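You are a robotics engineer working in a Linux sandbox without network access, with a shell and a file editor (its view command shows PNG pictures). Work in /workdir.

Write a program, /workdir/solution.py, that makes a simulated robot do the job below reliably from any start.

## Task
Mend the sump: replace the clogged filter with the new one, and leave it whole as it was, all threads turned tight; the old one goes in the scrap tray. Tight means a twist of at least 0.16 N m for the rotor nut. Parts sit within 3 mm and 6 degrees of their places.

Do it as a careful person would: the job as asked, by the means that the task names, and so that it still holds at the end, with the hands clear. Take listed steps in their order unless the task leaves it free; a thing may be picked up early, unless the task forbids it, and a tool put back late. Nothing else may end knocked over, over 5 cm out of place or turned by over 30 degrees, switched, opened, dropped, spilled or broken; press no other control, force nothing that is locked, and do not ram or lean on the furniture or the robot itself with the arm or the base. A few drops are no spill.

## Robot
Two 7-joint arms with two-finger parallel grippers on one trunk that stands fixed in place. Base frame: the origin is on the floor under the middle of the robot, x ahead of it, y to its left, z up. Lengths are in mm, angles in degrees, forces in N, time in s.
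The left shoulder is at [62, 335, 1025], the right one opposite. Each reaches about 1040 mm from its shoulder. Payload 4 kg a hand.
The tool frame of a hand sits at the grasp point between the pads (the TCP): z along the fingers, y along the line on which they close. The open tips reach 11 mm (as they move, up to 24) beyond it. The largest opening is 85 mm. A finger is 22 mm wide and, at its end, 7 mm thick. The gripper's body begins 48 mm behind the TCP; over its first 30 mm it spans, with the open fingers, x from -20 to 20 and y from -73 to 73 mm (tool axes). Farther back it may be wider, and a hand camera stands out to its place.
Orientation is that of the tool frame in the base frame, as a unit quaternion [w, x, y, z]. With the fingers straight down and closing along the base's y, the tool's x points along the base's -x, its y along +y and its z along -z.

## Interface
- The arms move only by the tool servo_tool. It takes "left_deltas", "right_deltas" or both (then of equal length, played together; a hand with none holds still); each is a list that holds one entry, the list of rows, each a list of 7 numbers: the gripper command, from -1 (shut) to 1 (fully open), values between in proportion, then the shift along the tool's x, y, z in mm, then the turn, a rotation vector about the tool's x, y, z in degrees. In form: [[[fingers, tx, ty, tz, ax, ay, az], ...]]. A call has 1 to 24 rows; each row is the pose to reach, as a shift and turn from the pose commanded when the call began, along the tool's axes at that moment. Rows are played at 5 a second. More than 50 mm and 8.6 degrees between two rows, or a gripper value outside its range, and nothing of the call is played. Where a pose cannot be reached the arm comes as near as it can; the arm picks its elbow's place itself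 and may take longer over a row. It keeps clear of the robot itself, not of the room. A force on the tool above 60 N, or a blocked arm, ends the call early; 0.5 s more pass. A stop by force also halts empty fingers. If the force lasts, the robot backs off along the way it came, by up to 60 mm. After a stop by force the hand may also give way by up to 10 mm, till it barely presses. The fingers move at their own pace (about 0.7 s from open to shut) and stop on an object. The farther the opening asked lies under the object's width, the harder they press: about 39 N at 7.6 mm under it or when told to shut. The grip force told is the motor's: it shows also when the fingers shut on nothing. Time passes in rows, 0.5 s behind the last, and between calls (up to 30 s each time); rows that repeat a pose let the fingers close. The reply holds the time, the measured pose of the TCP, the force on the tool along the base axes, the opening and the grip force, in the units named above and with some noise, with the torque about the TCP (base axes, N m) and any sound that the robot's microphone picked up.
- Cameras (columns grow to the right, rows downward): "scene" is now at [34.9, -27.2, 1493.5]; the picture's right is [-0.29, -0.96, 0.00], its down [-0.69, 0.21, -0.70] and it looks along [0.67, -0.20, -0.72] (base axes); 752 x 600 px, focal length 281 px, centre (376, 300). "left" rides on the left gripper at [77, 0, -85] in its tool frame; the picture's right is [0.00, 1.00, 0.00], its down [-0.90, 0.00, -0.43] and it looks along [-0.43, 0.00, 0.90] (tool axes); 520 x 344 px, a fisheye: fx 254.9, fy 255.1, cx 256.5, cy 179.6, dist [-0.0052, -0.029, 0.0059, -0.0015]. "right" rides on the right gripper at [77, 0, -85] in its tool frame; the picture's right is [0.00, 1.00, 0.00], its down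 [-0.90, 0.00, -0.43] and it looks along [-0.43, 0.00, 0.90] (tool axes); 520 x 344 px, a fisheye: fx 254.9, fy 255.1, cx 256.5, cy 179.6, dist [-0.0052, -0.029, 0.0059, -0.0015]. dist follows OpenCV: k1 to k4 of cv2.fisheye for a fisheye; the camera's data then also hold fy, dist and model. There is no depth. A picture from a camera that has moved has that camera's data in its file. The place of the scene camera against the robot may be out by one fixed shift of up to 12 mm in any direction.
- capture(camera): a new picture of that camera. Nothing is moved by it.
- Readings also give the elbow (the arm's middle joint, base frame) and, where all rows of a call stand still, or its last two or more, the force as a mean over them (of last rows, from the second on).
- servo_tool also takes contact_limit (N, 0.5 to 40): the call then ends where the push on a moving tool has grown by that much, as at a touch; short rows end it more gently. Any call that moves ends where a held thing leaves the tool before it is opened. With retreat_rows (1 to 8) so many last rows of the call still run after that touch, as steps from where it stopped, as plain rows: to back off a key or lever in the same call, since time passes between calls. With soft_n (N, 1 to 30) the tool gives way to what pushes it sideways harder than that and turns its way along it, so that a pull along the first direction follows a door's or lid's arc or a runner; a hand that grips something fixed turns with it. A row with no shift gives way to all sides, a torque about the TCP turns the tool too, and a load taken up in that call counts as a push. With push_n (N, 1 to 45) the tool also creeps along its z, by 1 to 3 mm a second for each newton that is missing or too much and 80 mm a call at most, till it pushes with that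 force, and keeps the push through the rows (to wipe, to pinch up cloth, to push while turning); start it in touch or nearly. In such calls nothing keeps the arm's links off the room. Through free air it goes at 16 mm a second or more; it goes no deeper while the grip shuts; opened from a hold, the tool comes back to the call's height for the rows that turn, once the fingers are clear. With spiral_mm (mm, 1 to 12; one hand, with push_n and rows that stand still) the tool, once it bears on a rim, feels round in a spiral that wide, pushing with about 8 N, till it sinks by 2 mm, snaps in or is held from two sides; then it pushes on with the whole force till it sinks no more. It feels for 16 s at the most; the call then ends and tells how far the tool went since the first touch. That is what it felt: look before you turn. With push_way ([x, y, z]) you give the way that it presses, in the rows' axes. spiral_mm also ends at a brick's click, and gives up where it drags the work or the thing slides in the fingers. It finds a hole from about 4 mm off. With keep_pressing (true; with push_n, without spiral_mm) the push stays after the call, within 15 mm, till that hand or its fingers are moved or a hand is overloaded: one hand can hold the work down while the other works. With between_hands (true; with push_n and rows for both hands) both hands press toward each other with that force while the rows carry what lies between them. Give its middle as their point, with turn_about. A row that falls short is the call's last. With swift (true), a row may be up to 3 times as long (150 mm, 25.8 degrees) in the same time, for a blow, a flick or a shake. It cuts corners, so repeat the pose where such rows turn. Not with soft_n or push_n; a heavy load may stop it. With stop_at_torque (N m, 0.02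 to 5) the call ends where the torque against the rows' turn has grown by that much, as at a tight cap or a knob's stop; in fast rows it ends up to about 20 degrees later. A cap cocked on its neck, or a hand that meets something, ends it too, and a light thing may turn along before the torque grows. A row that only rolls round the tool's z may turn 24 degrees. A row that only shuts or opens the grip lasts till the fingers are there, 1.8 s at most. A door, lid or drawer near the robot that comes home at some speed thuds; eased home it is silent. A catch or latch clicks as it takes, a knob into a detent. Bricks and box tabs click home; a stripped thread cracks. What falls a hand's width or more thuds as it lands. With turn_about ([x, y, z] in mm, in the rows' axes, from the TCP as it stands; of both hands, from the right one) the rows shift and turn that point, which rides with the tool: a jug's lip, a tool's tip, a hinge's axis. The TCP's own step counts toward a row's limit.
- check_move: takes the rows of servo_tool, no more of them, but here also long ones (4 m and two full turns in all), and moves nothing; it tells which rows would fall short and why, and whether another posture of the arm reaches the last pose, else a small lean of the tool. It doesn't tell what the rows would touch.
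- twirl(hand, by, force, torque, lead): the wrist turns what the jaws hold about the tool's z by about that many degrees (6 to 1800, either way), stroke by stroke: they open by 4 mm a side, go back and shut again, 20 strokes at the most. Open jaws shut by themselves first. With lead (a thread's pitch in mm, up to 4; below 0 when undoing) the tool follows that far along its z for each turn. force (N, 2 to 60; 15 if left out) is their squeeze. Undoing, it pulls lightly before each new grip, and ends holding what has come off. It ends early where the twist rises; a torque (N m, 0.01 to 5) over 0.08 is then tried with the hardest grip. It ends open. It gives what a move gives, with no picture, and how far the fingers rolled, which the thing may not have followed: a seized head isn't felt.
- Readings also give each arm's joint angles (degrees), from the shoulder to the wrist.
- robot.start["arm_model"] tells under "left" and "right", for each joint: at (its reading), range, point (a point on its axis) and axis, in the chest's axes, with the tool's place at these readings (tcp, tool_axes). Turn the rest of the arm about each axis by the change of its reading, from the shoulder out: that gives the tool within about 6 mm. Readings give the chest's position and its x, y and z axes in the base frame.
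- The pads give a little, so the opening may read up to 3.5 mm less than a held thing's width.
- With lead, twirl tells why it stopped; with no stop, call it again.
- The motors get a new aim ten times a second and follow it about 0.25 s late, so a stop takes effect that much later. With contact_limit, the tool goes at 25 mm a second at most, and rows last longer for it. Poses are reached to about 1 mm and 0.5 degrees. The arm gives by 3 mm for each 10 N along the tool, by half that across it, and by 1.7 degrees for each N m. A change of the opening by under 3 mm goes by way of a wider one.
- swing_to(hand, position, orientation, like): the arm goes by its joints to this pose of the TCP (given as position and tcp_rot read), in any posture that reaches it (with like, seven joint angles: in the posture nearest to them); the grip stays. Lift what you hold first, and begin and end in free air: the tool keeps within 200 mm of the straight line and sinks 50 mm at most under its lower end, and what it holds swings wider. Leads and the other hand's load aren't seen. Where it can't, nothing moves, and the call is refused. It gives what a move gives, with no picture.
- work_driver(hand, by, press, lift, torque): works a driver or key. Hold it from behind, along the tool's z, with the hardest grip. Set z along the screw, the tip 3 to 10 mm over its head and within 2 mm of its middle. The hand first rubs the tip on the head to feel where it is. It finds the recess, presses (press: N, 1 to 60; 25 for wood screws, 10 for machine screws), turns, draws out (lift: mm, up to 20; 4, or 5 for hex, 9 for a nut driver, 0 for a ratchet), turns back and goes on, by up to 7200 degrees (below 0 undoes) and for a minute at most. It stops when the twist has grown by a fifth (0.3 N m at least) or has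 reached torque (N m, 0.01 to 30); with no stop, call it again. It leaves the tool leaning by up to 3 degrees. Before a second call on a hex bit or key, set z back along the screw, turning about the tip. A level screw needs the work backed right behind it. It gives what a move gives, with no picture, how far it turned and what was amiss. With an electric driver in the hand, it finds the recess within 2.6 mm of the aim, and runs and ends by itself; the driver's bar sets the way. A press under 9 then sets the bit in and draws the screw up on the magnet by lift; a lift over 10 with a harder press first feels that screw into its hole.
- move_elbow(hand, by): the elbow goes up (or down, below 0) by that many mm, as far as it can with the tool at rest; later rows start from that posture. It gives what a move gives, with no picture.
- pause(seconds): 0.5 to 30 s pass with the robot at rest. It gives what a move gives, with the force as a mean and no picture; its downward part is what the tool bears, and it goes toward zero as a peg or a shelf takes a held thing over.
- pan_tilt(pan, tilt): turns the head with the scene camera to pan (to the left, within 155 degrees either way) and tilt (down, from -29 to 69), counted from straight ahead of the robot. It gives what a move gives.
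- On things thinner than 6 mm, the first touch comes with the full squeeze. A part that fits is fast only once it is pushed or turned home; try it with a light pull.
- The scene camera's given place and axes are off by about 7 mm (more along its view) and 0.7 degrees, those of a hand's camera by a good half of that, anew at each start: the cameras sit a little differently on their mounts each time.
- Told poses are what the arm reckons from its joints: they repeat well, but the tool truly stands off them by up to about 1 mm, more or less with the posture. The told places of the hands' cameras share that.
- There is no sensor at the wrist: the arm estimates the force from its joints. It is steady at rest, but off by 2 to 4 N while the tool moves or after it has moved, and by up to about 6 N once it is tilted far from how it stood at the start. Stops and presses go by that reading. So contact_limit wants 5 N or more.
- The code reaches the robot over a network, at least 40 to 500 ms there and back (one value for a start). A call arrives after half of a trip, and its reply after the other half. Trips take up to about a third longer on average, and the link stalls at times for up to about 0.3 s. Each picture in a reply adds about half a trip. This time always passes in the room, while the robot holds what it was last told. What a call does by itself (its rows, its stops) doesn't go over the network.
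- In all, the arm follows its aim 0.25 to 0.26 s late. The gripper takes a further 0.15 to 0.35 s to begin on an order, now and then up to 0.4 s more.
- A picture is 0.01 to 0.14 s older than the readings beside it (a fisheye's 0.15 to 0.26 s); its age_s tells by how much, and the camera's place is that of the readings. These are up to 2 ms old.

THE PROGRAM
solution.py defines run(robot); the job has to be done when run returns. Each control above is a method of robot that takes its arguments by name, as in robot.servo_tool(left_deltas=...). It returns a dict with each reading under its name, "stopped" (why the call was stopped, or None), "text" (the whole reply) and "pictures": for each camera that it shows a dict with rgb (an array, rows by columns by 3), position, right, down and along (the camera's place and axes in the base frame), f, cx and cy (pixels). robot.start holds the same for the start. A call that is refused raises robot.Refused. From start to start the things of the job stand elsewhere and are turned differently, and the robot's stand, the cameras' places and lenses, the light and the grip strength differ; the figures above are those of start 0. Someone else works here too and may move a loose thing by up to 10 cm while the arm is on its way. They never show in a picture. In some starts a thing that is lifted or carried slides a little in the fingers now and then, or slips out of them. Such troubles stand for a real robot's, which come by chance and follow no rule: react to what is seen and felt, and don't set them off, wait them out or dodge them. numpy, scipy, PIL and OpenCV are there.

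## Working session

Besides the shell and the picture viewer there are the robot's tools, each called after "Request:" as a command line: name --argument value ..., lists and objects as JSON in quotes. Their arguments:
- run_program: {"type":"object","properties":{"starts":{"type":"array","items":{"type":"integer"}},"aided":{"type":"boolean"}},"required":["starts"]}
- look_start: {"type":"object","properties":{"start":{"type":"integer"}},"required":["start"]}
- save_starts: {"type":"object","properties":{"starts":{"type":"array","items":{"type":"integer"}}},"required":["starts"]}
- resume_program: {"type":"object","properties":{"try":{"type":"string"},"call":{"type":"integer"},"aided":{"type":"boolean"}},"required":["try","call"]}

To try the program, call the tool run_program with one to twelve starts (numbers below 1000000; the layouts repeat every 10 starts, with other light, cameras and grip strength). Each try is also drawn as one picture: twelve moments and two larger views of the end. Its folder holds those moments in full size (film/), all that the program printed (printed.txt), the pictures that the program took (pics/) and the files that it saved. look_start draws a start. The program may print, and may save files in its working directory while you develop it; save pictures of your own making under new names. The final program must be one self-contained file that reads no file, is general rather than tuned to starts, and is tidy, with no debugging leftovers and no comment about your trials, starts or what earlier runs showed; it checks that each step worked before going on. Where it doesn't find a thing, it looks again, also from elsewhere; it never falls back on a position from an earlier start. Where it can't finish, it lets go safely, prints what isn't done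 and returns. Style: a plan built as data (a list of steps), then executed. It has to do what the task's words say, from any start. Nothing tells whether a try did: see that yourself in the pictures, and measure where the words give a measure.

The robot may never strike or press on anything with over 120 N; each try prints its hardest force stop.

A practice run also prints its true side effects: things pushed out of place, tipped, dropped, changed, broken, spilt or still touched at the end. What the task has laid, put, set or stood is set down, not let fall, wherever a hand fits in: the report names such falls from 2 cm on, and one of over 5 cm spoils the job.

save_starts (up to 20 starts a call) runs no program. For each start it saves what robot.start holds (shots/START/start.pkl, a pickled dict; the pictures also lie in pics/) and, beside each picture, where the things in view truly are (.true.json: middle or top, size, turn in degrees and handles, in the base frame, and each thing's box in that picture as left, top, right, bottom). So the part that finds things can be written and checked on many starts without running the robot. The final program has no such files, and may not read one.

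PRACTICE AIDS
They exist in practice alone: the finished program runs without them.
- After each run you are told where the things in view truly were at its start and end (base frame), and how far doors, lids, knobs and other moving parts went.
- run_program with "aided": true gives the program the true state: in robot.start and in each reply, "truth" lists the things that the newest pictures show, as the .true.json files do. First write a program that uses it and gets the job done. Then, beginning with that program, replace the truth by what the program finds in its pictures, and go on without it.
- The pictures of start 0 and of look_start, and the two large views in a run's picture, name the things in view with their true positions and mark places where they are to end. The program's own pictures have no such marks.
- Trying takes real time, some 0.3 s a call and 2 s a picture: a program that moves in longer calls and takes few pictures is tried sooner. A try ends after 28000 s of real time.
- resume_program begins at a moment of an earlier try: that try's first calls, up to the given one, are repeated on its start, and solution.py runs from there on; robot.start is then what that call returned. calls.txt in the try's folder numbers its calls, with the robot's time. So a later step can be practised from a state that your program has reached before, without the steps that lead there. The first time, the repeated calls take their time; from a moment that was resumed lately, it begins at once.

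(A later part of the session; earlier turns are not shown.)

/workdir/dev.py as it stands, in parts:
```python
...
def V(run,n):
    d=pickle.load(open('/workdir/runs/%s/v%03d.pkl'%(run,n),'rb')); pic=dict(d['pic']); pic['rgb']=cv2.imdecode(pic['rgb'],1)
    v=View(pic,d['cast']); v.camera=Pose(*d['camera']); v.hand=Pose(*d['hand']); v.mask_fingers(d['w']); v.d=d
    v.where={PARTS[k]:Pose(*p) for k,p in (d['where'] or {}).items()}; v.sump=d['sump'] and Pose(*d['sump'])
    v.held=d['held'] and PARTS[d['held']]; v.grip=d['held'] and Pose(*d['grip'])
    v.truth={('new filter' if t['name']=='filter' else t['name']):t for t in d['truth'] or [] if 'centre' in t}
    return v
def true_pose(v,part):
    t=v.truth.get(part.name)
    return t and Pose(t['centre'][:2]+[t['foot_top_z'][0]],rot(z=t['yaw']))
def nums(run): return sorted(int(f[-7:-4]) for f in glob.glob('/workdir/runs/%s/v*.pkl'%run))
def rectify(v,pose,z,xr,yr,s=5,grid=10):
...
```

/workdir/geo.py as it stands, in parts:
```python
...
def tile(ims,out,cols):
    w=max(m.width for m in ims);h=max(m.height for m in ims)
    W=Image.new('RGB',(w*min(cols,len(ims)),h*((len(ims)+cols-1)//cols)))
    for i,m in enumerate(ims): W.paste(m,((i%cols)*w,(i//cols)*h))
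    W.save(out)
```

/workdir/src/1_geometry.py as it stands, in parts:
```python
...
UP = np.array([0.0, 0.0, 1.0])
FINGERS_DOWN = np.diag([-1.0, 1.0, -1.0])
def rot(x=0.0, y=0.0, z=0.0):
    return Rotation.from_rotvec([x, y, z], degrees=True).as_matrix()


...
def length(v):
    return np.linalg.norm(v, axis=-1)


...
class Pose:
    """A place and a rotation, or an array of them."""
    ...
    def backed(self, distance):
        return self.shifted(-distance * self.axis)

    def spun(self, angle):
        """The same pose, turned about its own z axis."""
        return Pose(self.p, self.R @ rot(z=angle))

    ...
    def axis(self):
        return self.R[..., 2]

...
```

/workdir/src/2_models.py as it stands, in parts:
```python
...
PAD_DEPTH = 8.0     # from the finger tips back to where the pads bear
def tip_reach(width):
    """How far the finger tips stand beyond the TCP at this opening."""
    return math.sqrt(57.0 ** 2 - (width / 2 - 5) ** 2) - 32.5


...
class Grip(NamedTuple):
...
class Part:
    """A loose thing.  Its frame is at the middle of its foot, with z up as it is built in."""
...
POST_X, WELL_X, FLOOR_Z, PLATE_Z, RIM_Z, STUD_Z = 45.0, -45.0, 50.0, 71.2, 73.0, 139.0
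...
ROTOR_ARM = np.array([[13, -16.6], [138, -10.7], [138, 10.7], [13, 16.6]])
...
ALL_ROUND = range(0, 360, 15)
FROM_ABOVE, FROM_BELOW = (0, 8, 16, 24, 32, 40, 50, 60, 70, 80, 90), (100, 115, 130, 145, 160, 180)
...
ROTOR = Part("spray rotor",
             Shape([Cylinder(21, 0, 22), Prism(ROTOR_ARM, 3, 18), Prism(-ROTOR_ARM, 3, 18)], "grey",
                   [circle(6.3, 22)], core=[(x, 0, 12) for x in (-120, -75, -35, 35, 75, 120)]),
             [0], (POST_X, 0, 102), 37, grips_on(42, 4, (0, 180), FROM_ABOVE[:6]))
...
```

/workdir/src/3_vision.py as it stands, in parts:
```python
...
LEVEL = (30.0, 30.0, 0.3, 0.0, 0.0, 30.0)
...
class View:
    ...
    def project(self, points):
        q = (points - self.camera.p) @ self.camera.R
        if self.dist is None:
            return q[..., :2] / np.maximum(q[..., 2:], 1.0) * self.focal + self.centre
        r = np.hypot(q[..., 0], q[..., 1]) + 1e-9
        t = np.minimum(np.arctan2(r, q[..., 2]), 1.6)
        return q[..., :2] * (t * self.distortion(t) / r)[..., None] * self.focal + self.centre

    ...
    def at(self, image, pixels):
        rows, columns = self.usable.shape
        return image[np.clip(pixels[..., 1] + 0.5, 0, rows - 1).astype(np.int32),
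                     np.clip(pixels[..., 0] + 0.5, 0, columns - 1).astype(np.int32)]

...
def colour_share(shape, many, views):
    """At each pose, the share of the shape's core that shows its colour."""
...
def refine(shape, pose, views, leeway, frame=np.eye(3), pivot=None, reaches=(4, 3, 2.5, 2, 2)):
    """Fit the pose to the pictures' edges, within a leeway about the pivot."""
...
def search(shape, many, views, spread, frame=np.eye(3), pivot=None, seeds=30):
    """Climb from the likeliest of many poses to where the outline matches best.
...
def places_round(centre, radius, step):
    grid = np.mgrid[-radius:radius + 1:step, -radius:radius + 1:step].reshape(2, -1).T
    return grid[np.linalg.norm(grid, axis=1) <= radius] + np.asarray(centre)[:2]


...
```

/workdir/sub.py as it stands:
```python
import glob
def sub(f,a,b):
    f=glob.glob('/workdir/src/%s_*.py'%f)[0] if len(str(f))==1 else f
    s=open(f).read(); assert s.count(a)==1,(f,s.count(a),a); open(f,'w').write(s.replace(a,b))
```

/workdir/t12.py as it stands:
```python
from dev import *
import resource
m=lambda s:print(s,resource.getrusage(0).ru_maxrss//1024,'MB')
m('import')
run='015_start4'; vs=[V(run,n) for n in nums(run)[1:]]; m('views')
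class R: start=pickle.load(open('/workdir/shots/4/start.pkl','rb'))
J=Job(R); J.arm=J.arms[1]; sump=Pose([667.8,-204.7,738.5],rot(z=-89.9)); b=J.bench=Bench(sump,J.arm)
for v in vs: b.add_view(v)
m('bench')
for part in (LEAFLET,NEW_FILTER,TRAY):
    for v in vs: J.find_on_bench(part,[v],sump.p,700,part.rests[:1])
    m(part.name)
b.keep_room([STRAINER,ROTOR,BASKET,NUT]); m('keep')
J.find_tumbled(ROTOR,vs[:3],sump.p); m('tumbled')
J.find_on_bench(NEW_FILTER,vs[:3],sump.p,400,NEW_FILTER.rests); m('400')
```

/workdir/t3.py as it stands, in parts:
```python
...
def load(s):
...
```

View /workdir/v/a.png

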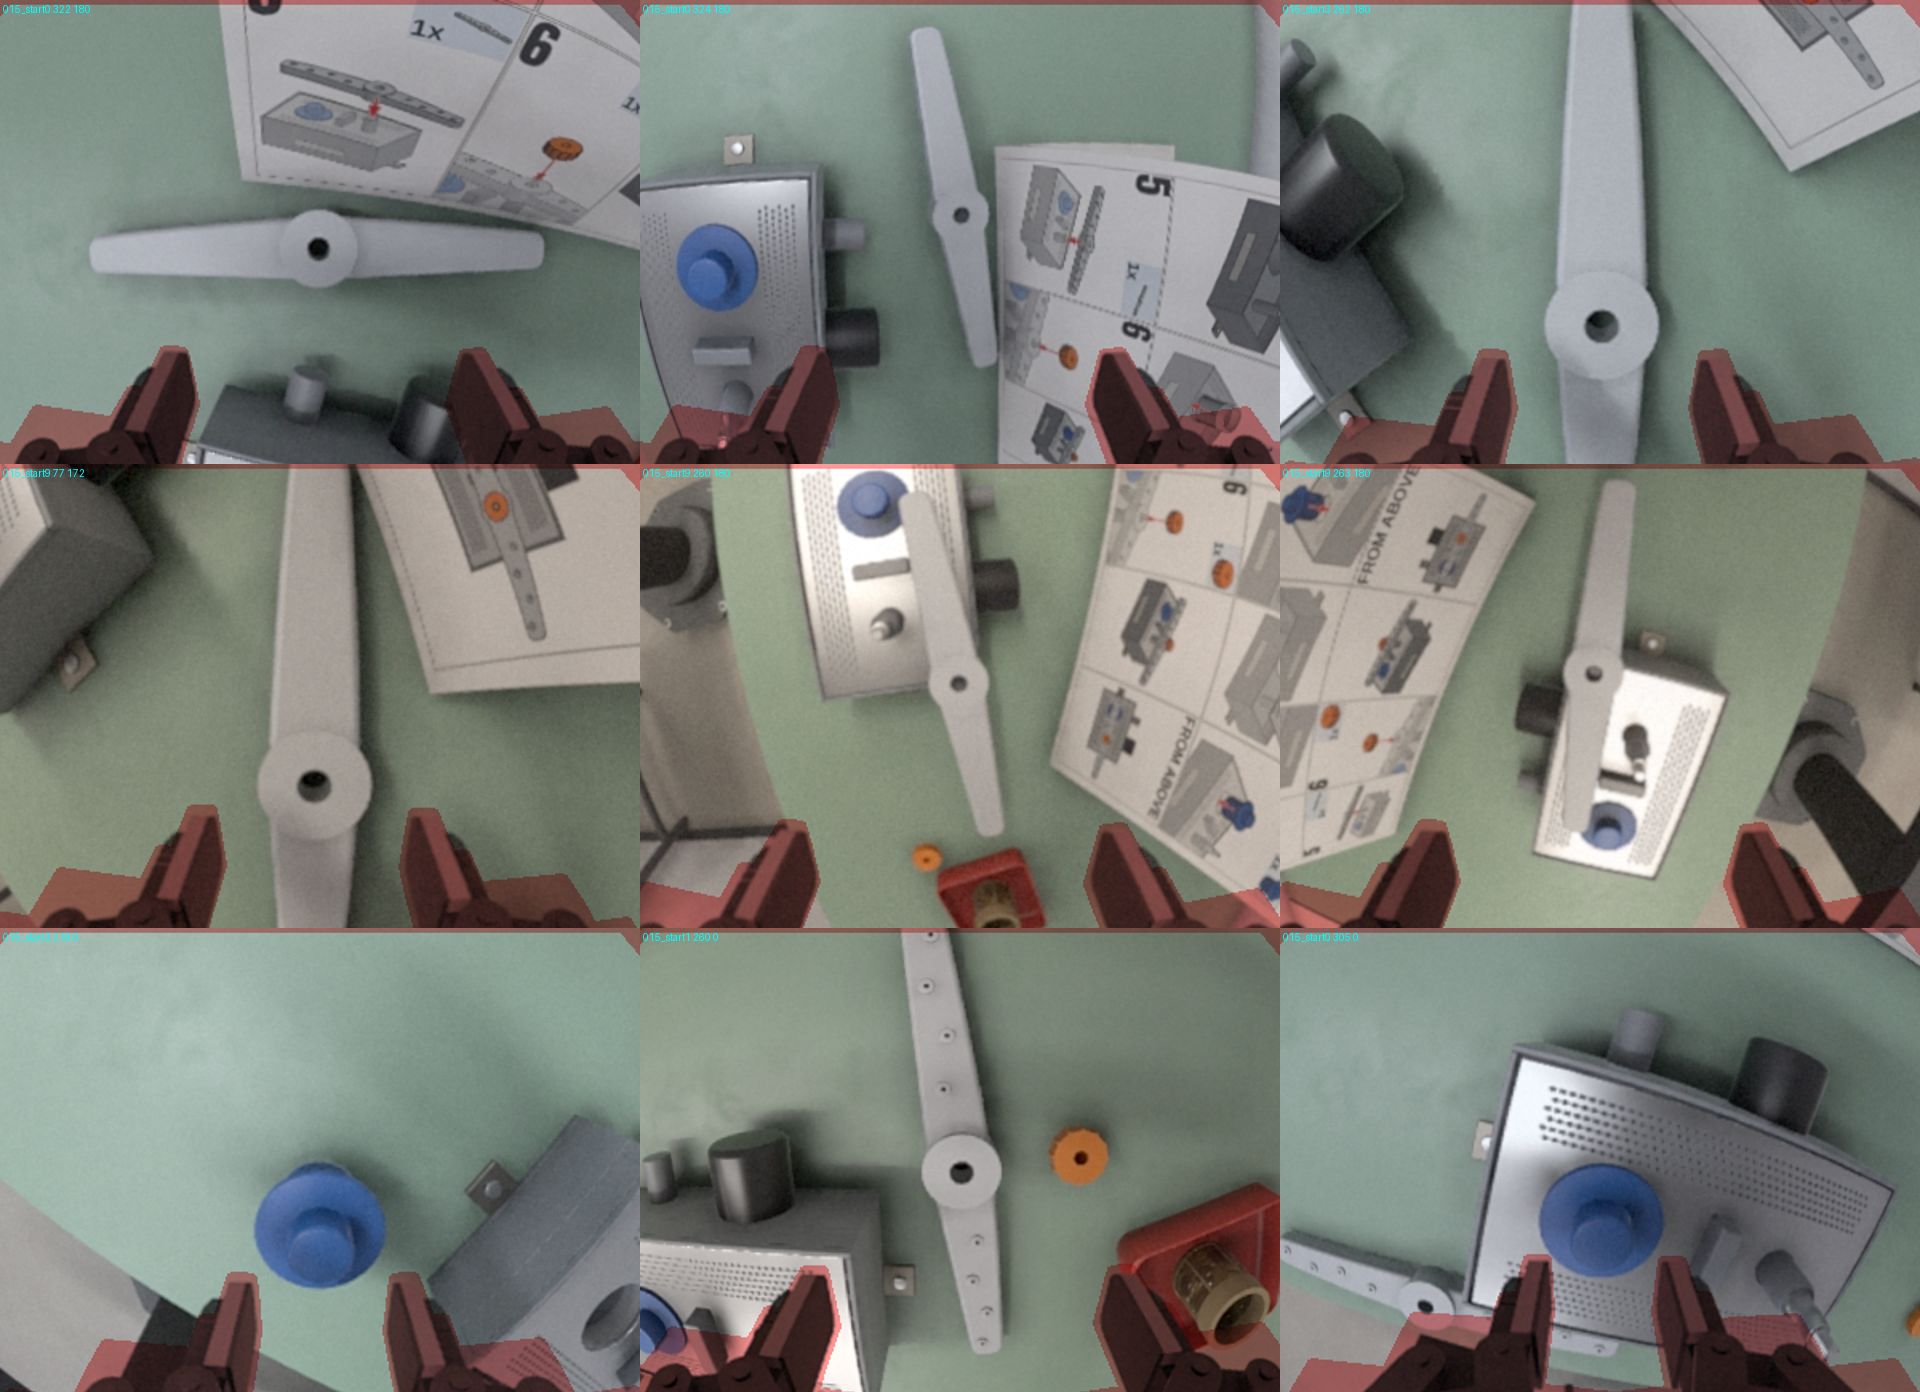

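```bash
cd /workdir && ./hl 015_start0 165 | sed -n '/^2[0-9][0-9].*PLAN blue/,/^310/p' | head -44; cat > t14.py <<'E'
from dev import *
ims=[]
for run,n in [('015_start1',260),('014_start11',220),('014_start11',218),('014_start0',53),('015_start3',262),('015_start0',324)]:
    n=min(nums(run),key=lambda k:abs(k-n)); v=V(run,n); p=true_pose(v,ROTOR)
    p=refine(ROTOR.shape,p,[v],LEVEL)
    ims.append(rectify(v,p,18.5,(-145,145),(-22,22),5,10))
tile(ims,'v/a.png',1)
E
python3 t14.py; python3 - <<'E'
import pickle
s=pickle.load(open('/workdir/shots/0/start.pkl','rb'))
print(s['arm_model']['right'])
E
```

```text
201  659.3 PLAN blue basket in the sump lean 60 open 42 wind -22 -> [ 667.7 -159.2  770.6] y-74.7 t0.0 wind 65 0.1s
203  662.2 SEE blue basket 0.94 [638.9 -61.2 755.8] y-171.4 t77.0 TRUE [610.0, -66.0, 764.0] y-81.0 t78 z730.0 0.0s
214  682.5 INHAND blue basket 0.63 d [-0.4 -0.   2.6] rot [0.  1.9 0. ] [ 667.5 -161.1  816.9] y-74.6 t2.1 TRUE [667.0, -158.0, 848.0] y24.0 t2 z817.0
215  684.0 INSERT blue basket [ 667.7 -159.2  770.6] y-74.7 t0.0 hand [ 662.7 -141.2  836.9]
220  689.4 INHAND blue basket 0.58 d [-0.1  0.  -0.4] rot [-0. -0.  0.] [ 666.9 -157.4  811.5] y-74.7 t0.3 TRUE [666.0, -154.0, 842.0] y24.0 t1 z811.0
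224  710.2 INHAND blue basket 0.37 d [ 0.6  0.  -1.4] rot [0. 0. 0.] [ 666.9 -160.3  808. ] y-73.8 t0.6 TRUE [665.0, -155.0, 840.0] y25.0 t13 z803.0
228  730.9 INHAND blue basket 0.64 d [  5.2   0.1 -16.8] rot [-0.  19.1 -0. ] [ 665.3 -151.3  808.3] y-73.6 t18.8 TRUE [668.0, -159.0, 838.0] y24.0 t17 z799.0
231  746.7 TROUBLE it does not go in
238  759.6 SEE blue basket 1.16 [ 668.1 -157.4  770.6] y-74.7 t0.0 TRUE [668.0, -158.0, 802.0] y28.0 t0 z772.0 0.1s
240  763.4 SEE blue basket 1.19 [ 668.  -157.5  770.6] y-74.7 t0.0 TRUE [668.0, -158.0, 802.0] y28.0 t0 z772.0 0.1s
243  770.0 SEE blue basket 1.14 [ 668.2 -157.4  770.6] y-74.7 t0.0 TRUE [668.0, -158.0, 802.0] y28.0 t0 z772.0 0.1s
243  770.0 SEE blue basket 1.16 [ 668.1 -157.5  770.5] y-74.7 t0.0 TRUE [668.0, -158.0, 802.0] y28.0 t0 z772.0 0.1s
243  770.0 PLAN blue basket in the sump lean 0 open 42 wind 0 -> [ 667.7 -159.2  770.6] y15.3 t0.0 wind -1 0.1s
245  775.6 SEE blue basket 1.14 [ 668.2 -157.5  770.6] y16.3 t0.0 TRUE [668.0, -158.0, 802.0] y28.0 t0 z772.0 0.1s
255  789.8 INHAND blue basket 0.84 d [-0.1  0.1  0.7] rot [-0.   0.1 -0. ] [ 666.5 -158.4  816.5] y15.4 t0.1 TRUE [667.0, -160.0, 849.0] y27.0 t0 z818.0
255  789.8 INSERT blue basket [ 667.7 -159.2  770.6] y15.3 t0.0 hand [ 667.7 -159.2  839.8]
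260  798.6 INHAND blue basket 0.84 d [-7.5  0.1  1.7] rot [ -0.  -10.7   0. ] [ 659.9 -160.2  774.8] y15.4 t10.7 TRUE [667.0, -159.0, 803.0] y25.0 t0 z772.0
264  819.3 INHAND blue basket 0.90 d [-0.2  0.   0.6] rot [-0. -0. -0.] [ 663.2 -162.8  774.2] y16.8 t10.6 TRUE [671.0, -161.0, 803.0] y27.0 t0 z772.0
268  840.1 INHAND blue basket 0.88 d [-0.6  0.1  0.7] rot [-0.  -0.4  0. ] [ 662.3 -163.7  774. ] y18.2 t10.4 TRUE [670.0, -162.0, 803.0] y28.0 t0 z772.0
271  860.9 TROUBLE it does not go in
274  869.1 INHAND blue basket 0.75 d [-0.3  0.1  1.1] rot [-0. -0. -0.] [708.7 -45.7 753. ] y26.0 t3.2 TRUE [713.0, -45.0, 783.0] y36.0 t7 z749.0
276  871.7 INHAND blue basket 0.77 d [0.5 0.1 1.2] rot [-0.   0.9  0. ] [668.1 -24.3 751.7] y30.1 t0.7 TRUE [670.0, -24.0, 782.0] y40.0 t10 z746.0
281  879.9 SEE blue basket 1.06 [674.3 -21.6 738.6] y30.1 t0.0 TRUE [674.0, -22.0, 770.0] y40.0 t0 z740.0 0.6s
281  879.9 PUT on the bench True
283  882.4 SEE blue basket 1.16 [674.2 -21.7 738.5] y30.1 t0.0 TRUE [674.0, -22.0, 770.0] y40.0 t0 z740.0 0.0s
285  886.2 SEE blue basket 1.17 [674.1 -21.5 738.5] y30.1 t0.0 TRUE [674.0, -22.0, 770.0] y40.0 t0 z740.0 0.0s
288  892.9 SEE blue basket 1.20 [674.1 -22.1 738.5] y30.1 t0.0 TRUE [674.0, -22.0, 770.0] y40.0 t0 z740.0 0.0s
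288  892.9 SEE blue basket 1.17 [674.1 -21.8 738.1] y30.1 t0.0 TRUE [674.0, -22.0, 770.0] y40.0 t0 z740.0 0.0s
288  892.9 PLAN blue basket in the sump lean 0 open 42 wind 0 -> [ 667.7 -159.2  770.6] y15.3 t0.0 wind -1 0.1s
290  898.1 SEE blue basket 1.11 [673.9 -21.7 738. ] y27.1 t0.0 TRUE [674.0, -22.0, 770.0] y40.0 t0 z740.0 0.0s
299  914.3 INHAND blue basket 0.87 d [ 0.8  0.1 -0.2] rot [-0.   0.1 -0. ] [ 666.9 -158.6  817.2] y15.4 t0.0 TRUE [668.0, -160.0, 849.0] y28.0 t0 z819.0
299  914.3 INSERT blue basket [ 667.7 -159.2  770.6] y15.3 t0.0 hand [ 668.2 -159.1  840.4]
305  925.7 SEE blue basket 1.15 [ 667.7 -158.6  770.6] y15.4 t0.0 TRUE [668.0, -159.0, 802.0] y28.0 t0 z772.0 0.0s
305  925.7 PUT in the sump True
307  928.2 SEE spray rotor 0.98 [549.5 -69.4 740.3] y-89.9 t0.4 TRUE [549.0, -70.0, 751.0] y-90.0 t0 z740.0 0.0s
307  928.2 PLAN spray rotor in the sump lean 0 open 58 wind 61 -> [ 668.2 -249.2  840.6] y-89.7 t0.0 wind 82 0.0s
309  931.8 SEE spray rotor 1.15 [548.4 -69.  740.2] y-89.7 t0.4 TRUE [549.0, -70.0, 751.0] y-90.0 t0 z740.0 0.0s
316  947.7 DROP spray rotor row 14 of 24 at [ 755.3 -189.8  832. ] y-89.7 t0.1
317  953.2 TROUBLE it slipped out of the fingers
320  959.1 SEE spray rotor 0.82 [ 831.6 -139.7  738.6] y-74.6 t0.0 TRUE [832.0, -141.0, 751.0] y-75.0 t180 z740.0 1.3s
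322  963.7 SEE spray rotor 1.03 [ 832.1 -140.   738.7] y-74.6 t0.0 TRUE [832.0, -141.0, 751.0] y-75.0 t180 z740.0 0.0s
324  967.5 SEE spray rotor 0.96 [ 831.8 -140.3  738.6] y-74.7 t0.0 TRUE [832.0, -141.0, 751.0] y-75.0 t180 z740.0 0.0s
327  974.1 SEE spray rotor 0.96 [ 832.3 -139.8  738.6] y-74.6 t0.0 TRUE [832.0, -141.0, 751.0] y-75.0 t180 z740.0 0.0s
327  974.1 SEE spray rotor 0.98 [ 832.1 -140.   738.7] y-74.6 t0.0 TRUE [832.0, -141.0, 751.0] y-75.0 t180 z740.0 0.0s
{'at': [27.11, 18.0, 62.79, 77.08, -15.99, 94.26, -146.73], 'range': [[-175.0, 175.0], [-126.0, 126.0], [-175.0, 175.0], [2.0, 145.0], [-175.0, 175.0], [-117.0, 117.0], [-175.0, 175.0]], 'point': [[60.0, -330.0, -128.4], [62.5, -334.8, 0.0], [123.2, -310.8, 200.1], [184.6, -276.2, 398.4], [361.8, -385.1, 412.3], [450.3, -442.9, 420.2], [450.4, -442.8, 252.8]], 'axis': [[0.0, 0.0, 1.0], [-0.4557, 0.8901, 0.0], [-0.275, -0.1408, -0.9511], [0.5444, 0.7925, -0.2748], [-0.8339, 0.5469, -0.0749], [0.5484, 0.8362, -0.0001], [-0.0005, 0.0004, 1.0]], 'slides': [False, False, False, False, False, False, False], 'tcp': [450.5, -442.8, 110.7], 'tool_axes': [[-1.0, -0.0002, -0.0005], [-0.0002, 1.0, -0.0004], [0.0005, -0.0004, -1.0]]}
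```

View /workdir/v/a.png

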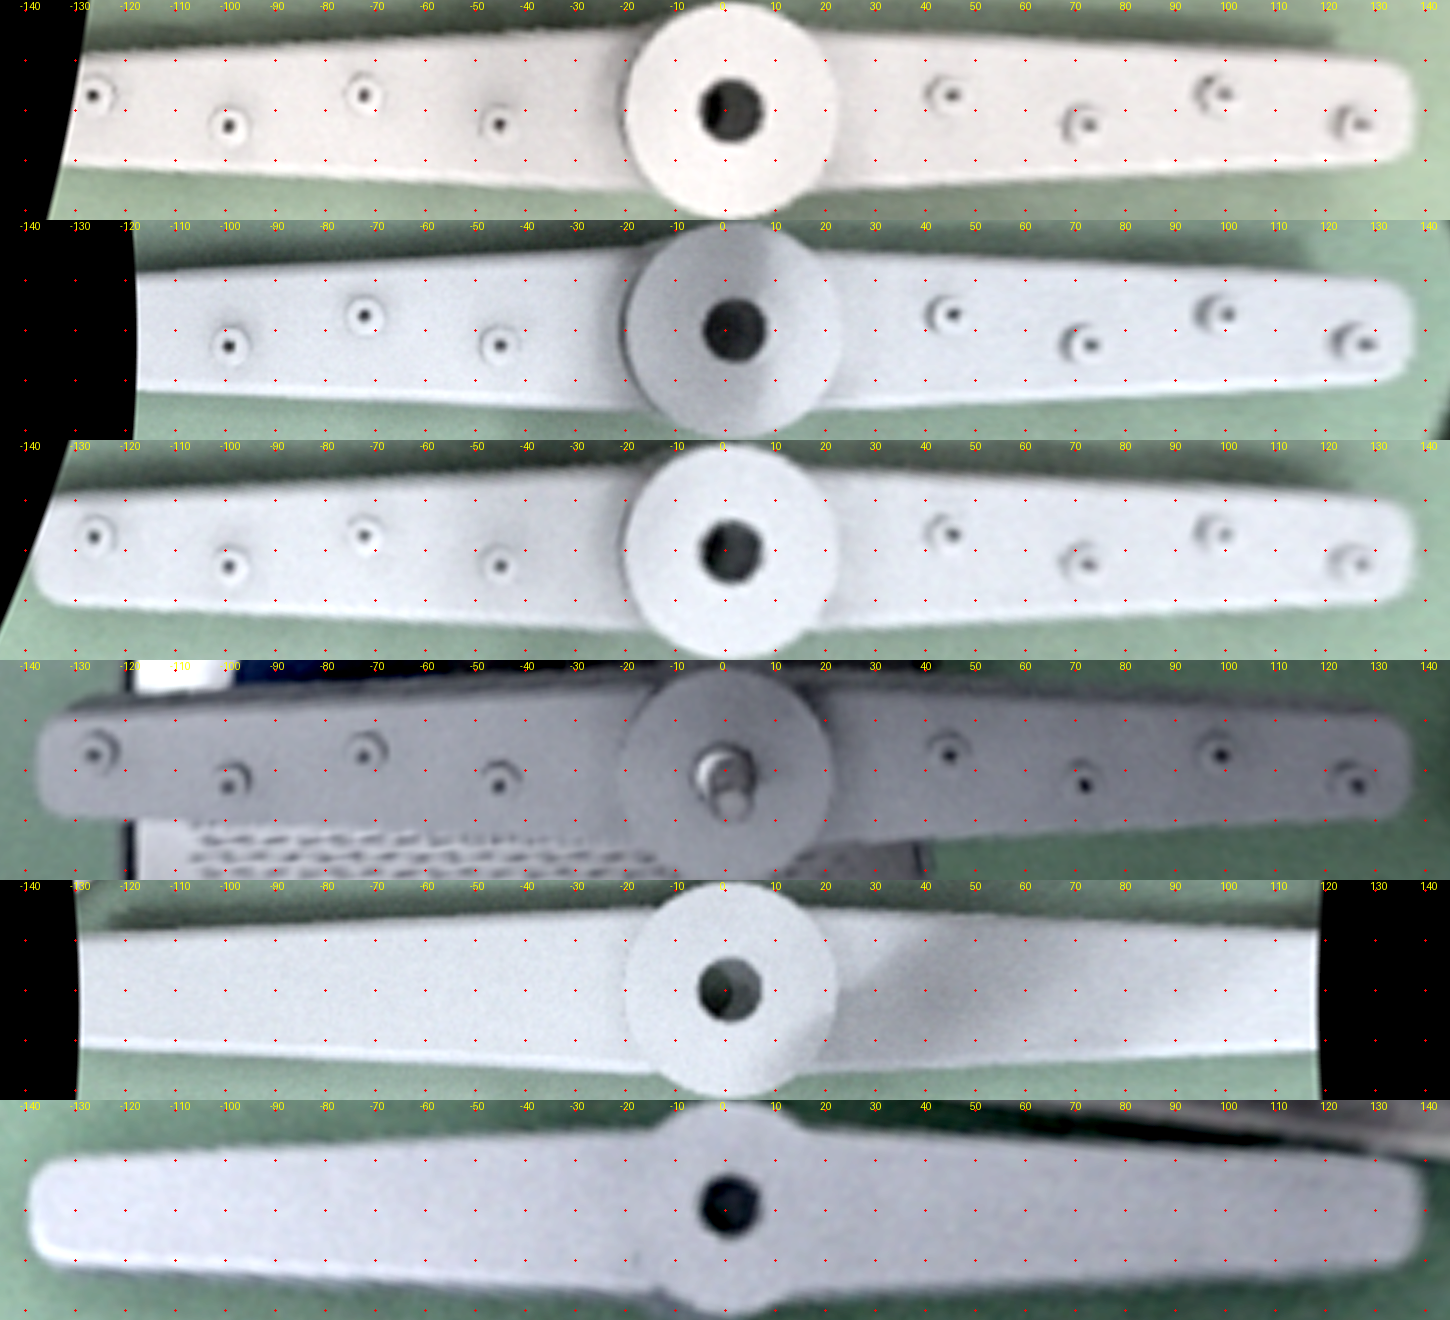

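```bash
cd /workdir && python3 - <<'E'
from sub import sub
# ---- grips
sub(1,'''    lean: float     # from the part's axis


def grips_on(width, tip_z, azimuths, leans, x=0.0):
''','''    lean: float     # from the part's axis
    cost: float = 0.0
    askew: Pose = Pose()    # how the hand stands off that pose till the shut fingers align the part

    def taking(self, pose):
        """The hand's pose for gripping a part that has this pose."""
        return pose @ self.pose @ self.askew

    def rolled(self, angle):
        tips = UP * tip_reach(self.width)
        return self._replace(askew=Pose(tips, rot(x=angle)) @ Pose(-tips), cost=20 + abs(angle))


def grips_on(width, tip_z, azimuths, leans, x=0.0):
''')
sub(1,'''            grips.append(Grip(pads.backed(tip_reach(width) - PAD_DEPTH), width, lean))
    return grips
''','''            grips.append(Grip(pads.backed(tip_reach(width) - PAD_DEPTH), width, lean, 0.4 * abs(x)))
    return grips


def grips_endwise(height, tip_x, azimuths):
    """Grips on a part's foot and top, from the side, whose finger tips end tip_x from its axis."""
    return [Grip(Pose(UP * height / 2, rot(z=azimuth) @ rot(y=90) @ FINGERS_DOWN).spun(turn)
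                 .backed(tip_reach(height) + tip_x), height, 90, 30)
            for azimuth in azimuths for turn in (90, -90)]
''')
sub(2,'''    grips = grips_on(52, 47, ALL_ROUND, FROM_ABOVE) + grips_on(48, 30, ALL_ROUND, FROM_BELOW)
''','''    grips = (grips_on(52, 47, ALL_ROUND, FROM_ABOVE) + grips_on(48, 30, ALL_ROUND, FROM_BELOW)
             + grips_endwise(62.5, -2, ALL_ROUND))
''')
sub(2,'''           grips_on(32, 5, ALL_ROUND, FROM_ABOVE) + grips_on(32, 14, ALL_ROUND, FROM_BELOW))
''','''           grips_on(32, 5, ALL_ROUND, FROM_ABOVE) + grips_on(32, 14, ALL_ROUND, FROM_BELOW)
           + grips_endwise(17.5, -5, ALL_ROUND))
''')
sub(2,'''             [0], (POST_X, 0, 102), 37, grips_on(42, 4, (0, 180), FROM_ABOVE[:6]))
ROTOR_ARM_GRIPS = [grip for x in (-70, 70) for grip in grips_on(28, 5, (0, 180), FROM_ABOVE[:3], x)]
''','''             [0], (POST_X, 0, 102), 37,
             grips_on(42, 4, (0, 180), FROM_ABOVE[:6]) + arm_grips(45) + arm_grips(75) + arm_grips(110)
             + [grip.rolled(roll) for roll in (-18, -9, 9, 18)
                for grip in grips_on(42, 2 + abs(roll) / 2, (0, 180), FROM_ABOVE[:4])])
ROTOR_END_GRIP = grips_endwise(22, 85, [0])[0]._replace(width=16.5)
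''')
sub(2,'''NUT = Part("rotor nut",''','''def arm_grips(x):
    width = 2 * np.interp(x, *ROTOR_ARM[[3, 2]].T)
    return [grip for side in (x, -x) for grip in grips_on(width, 4, (0, 180), FROM_ABOVE[:5], side)]


NUT = Part("rotor nut",''')
sub(2,'''STRAINER_TAB =''','''NOZZLES = np.array([[s * x, s * y, 19] for x, y in ((45, 3), (72, -3), (99, 3), (126, -3)) for s in (1, -1)])
STRAINER_TAB =''')
sub(2,'''              grips_on(26, 44, ALL_ROUND, FROM_ABOVE) + grips_on(36, 28, ALL_ROUND, FROM_BELOW),
''','''              grips_on(26, 44, ALL_ROUND, FROM_ABOVE) + grips_on(36, 28, ALL_ROUND, FROM_BELOW)
              + grips_endwise(61, -6, ALL_ROUND),
''')
# ---- vision
sub(3,'''    many = many[colour_share(shape, many, views) > 0.55]
''','''    batches = np.array_split(np.arange(len(many.p)), 1 + len(many.p) // 10000)
    many = many[np.concatenate([some[colour_share(shape, many[some], views) > 0.55] for some in batches])]
''')
sub(3,"step = min(20.0, 600.0 / shape.radius)","step = np.clip(600.0 / shape.radius, 3.5, 20)")
sub(3,'''def turned_like(''','''def nozzle_contrast(rotor, view):
    """How much darker the specks at the rotor's nozzles are than any on the plain arm between them."""
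    patch, grey = np.c_[places_round((0, 0), 3, 0.5), np.zeros(len(places_round((0, 0), 3, 0.5)))], view.smooth.mean(-1)
    depths = []
    for centres in (NOZZLES, (NOZZLES[2:] + NOZZLES[:-2]) / 2):
        pixels = view.project(rotor(centres)[:, None] + patch)
        tones = view.at(grey, pixels[view.at(view.usable, pixels).all(1)])
        depths.append(np.median(1 - tones.min(1) / np.median(tones, axis=1)) if len(tones) else 0.0)
    return depths[0] - depths[1]


def turned_like(''')
E
cat > t15.py <<'E'
from dev import *
import re
res={0:[],180:[]}
for run in sorted(glob.glob('runs/01[345]_*')):
    run=run[5:]
    for l in open('runs/%s/log.txt'%run):
        if 'SEE spray rotor' not in l or 'TRUE' not in l: continue
        n=int(l[:3]); m=re.search(r'rotor (\S+) \[([^\]]*)\] y(\S+) t(\S+) TRUE .* t(\d+) ',l)
        if not m or float(m[1])<.7 or float(m[4])>2: continue
        v=V(run,n); p=Pose(np.array(m[2].split(),float),rot(z=float(m[3])))
        res[0 if int(m[5])<90 else 180].append((round(float(nozzle_contrast(p,v)),3),run,n,int(length(p.p-v.camera.p))))
for k,r in res.items(): r.sort(); print(k,len(r),r[:8] if k==0 else r[-6:],np.median([x[0] for x in r]))
E
python3 t15.py; python3 t12.py
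```

```text
import 90 MB
views 145 MB
bench 161 MB
leaflet 459 MB
new filter 459 MB
scrap tray 459 MB
keep 459 MB
tumbled 459 MB
400 459 MBTraceback (most recent call last):
  File "<stdin>", line 3, in <module>
  File "/workdir/sub.py", line 4, in sub
    s=open(f).read(); assert s.count(a)==1,(f,s.count(a),a); open(f,'w').write(s.replace(a,b))
                             ^^^^^^^^^^^^^
AssertionError: ('/workdir/src/1_geometry.py', 0, "    lean: float     # from the part's axis\n\n\ndef grips_on(width, tip_z, azimuths, leans, x=0.0):\n")
Traceback (most recent call last):
  File "/workdir/t15.py", line 11, in <module>
    res[0 if int(m[5])<90 else 180].append((round(float(nozzle_contrast(p,v)),3),run,n,int(length(p.p-v.camera.p))))
                                                        ^^^^^^^^^^^^^^^
NameError: name 'nozzle_contrast' is not defined
```

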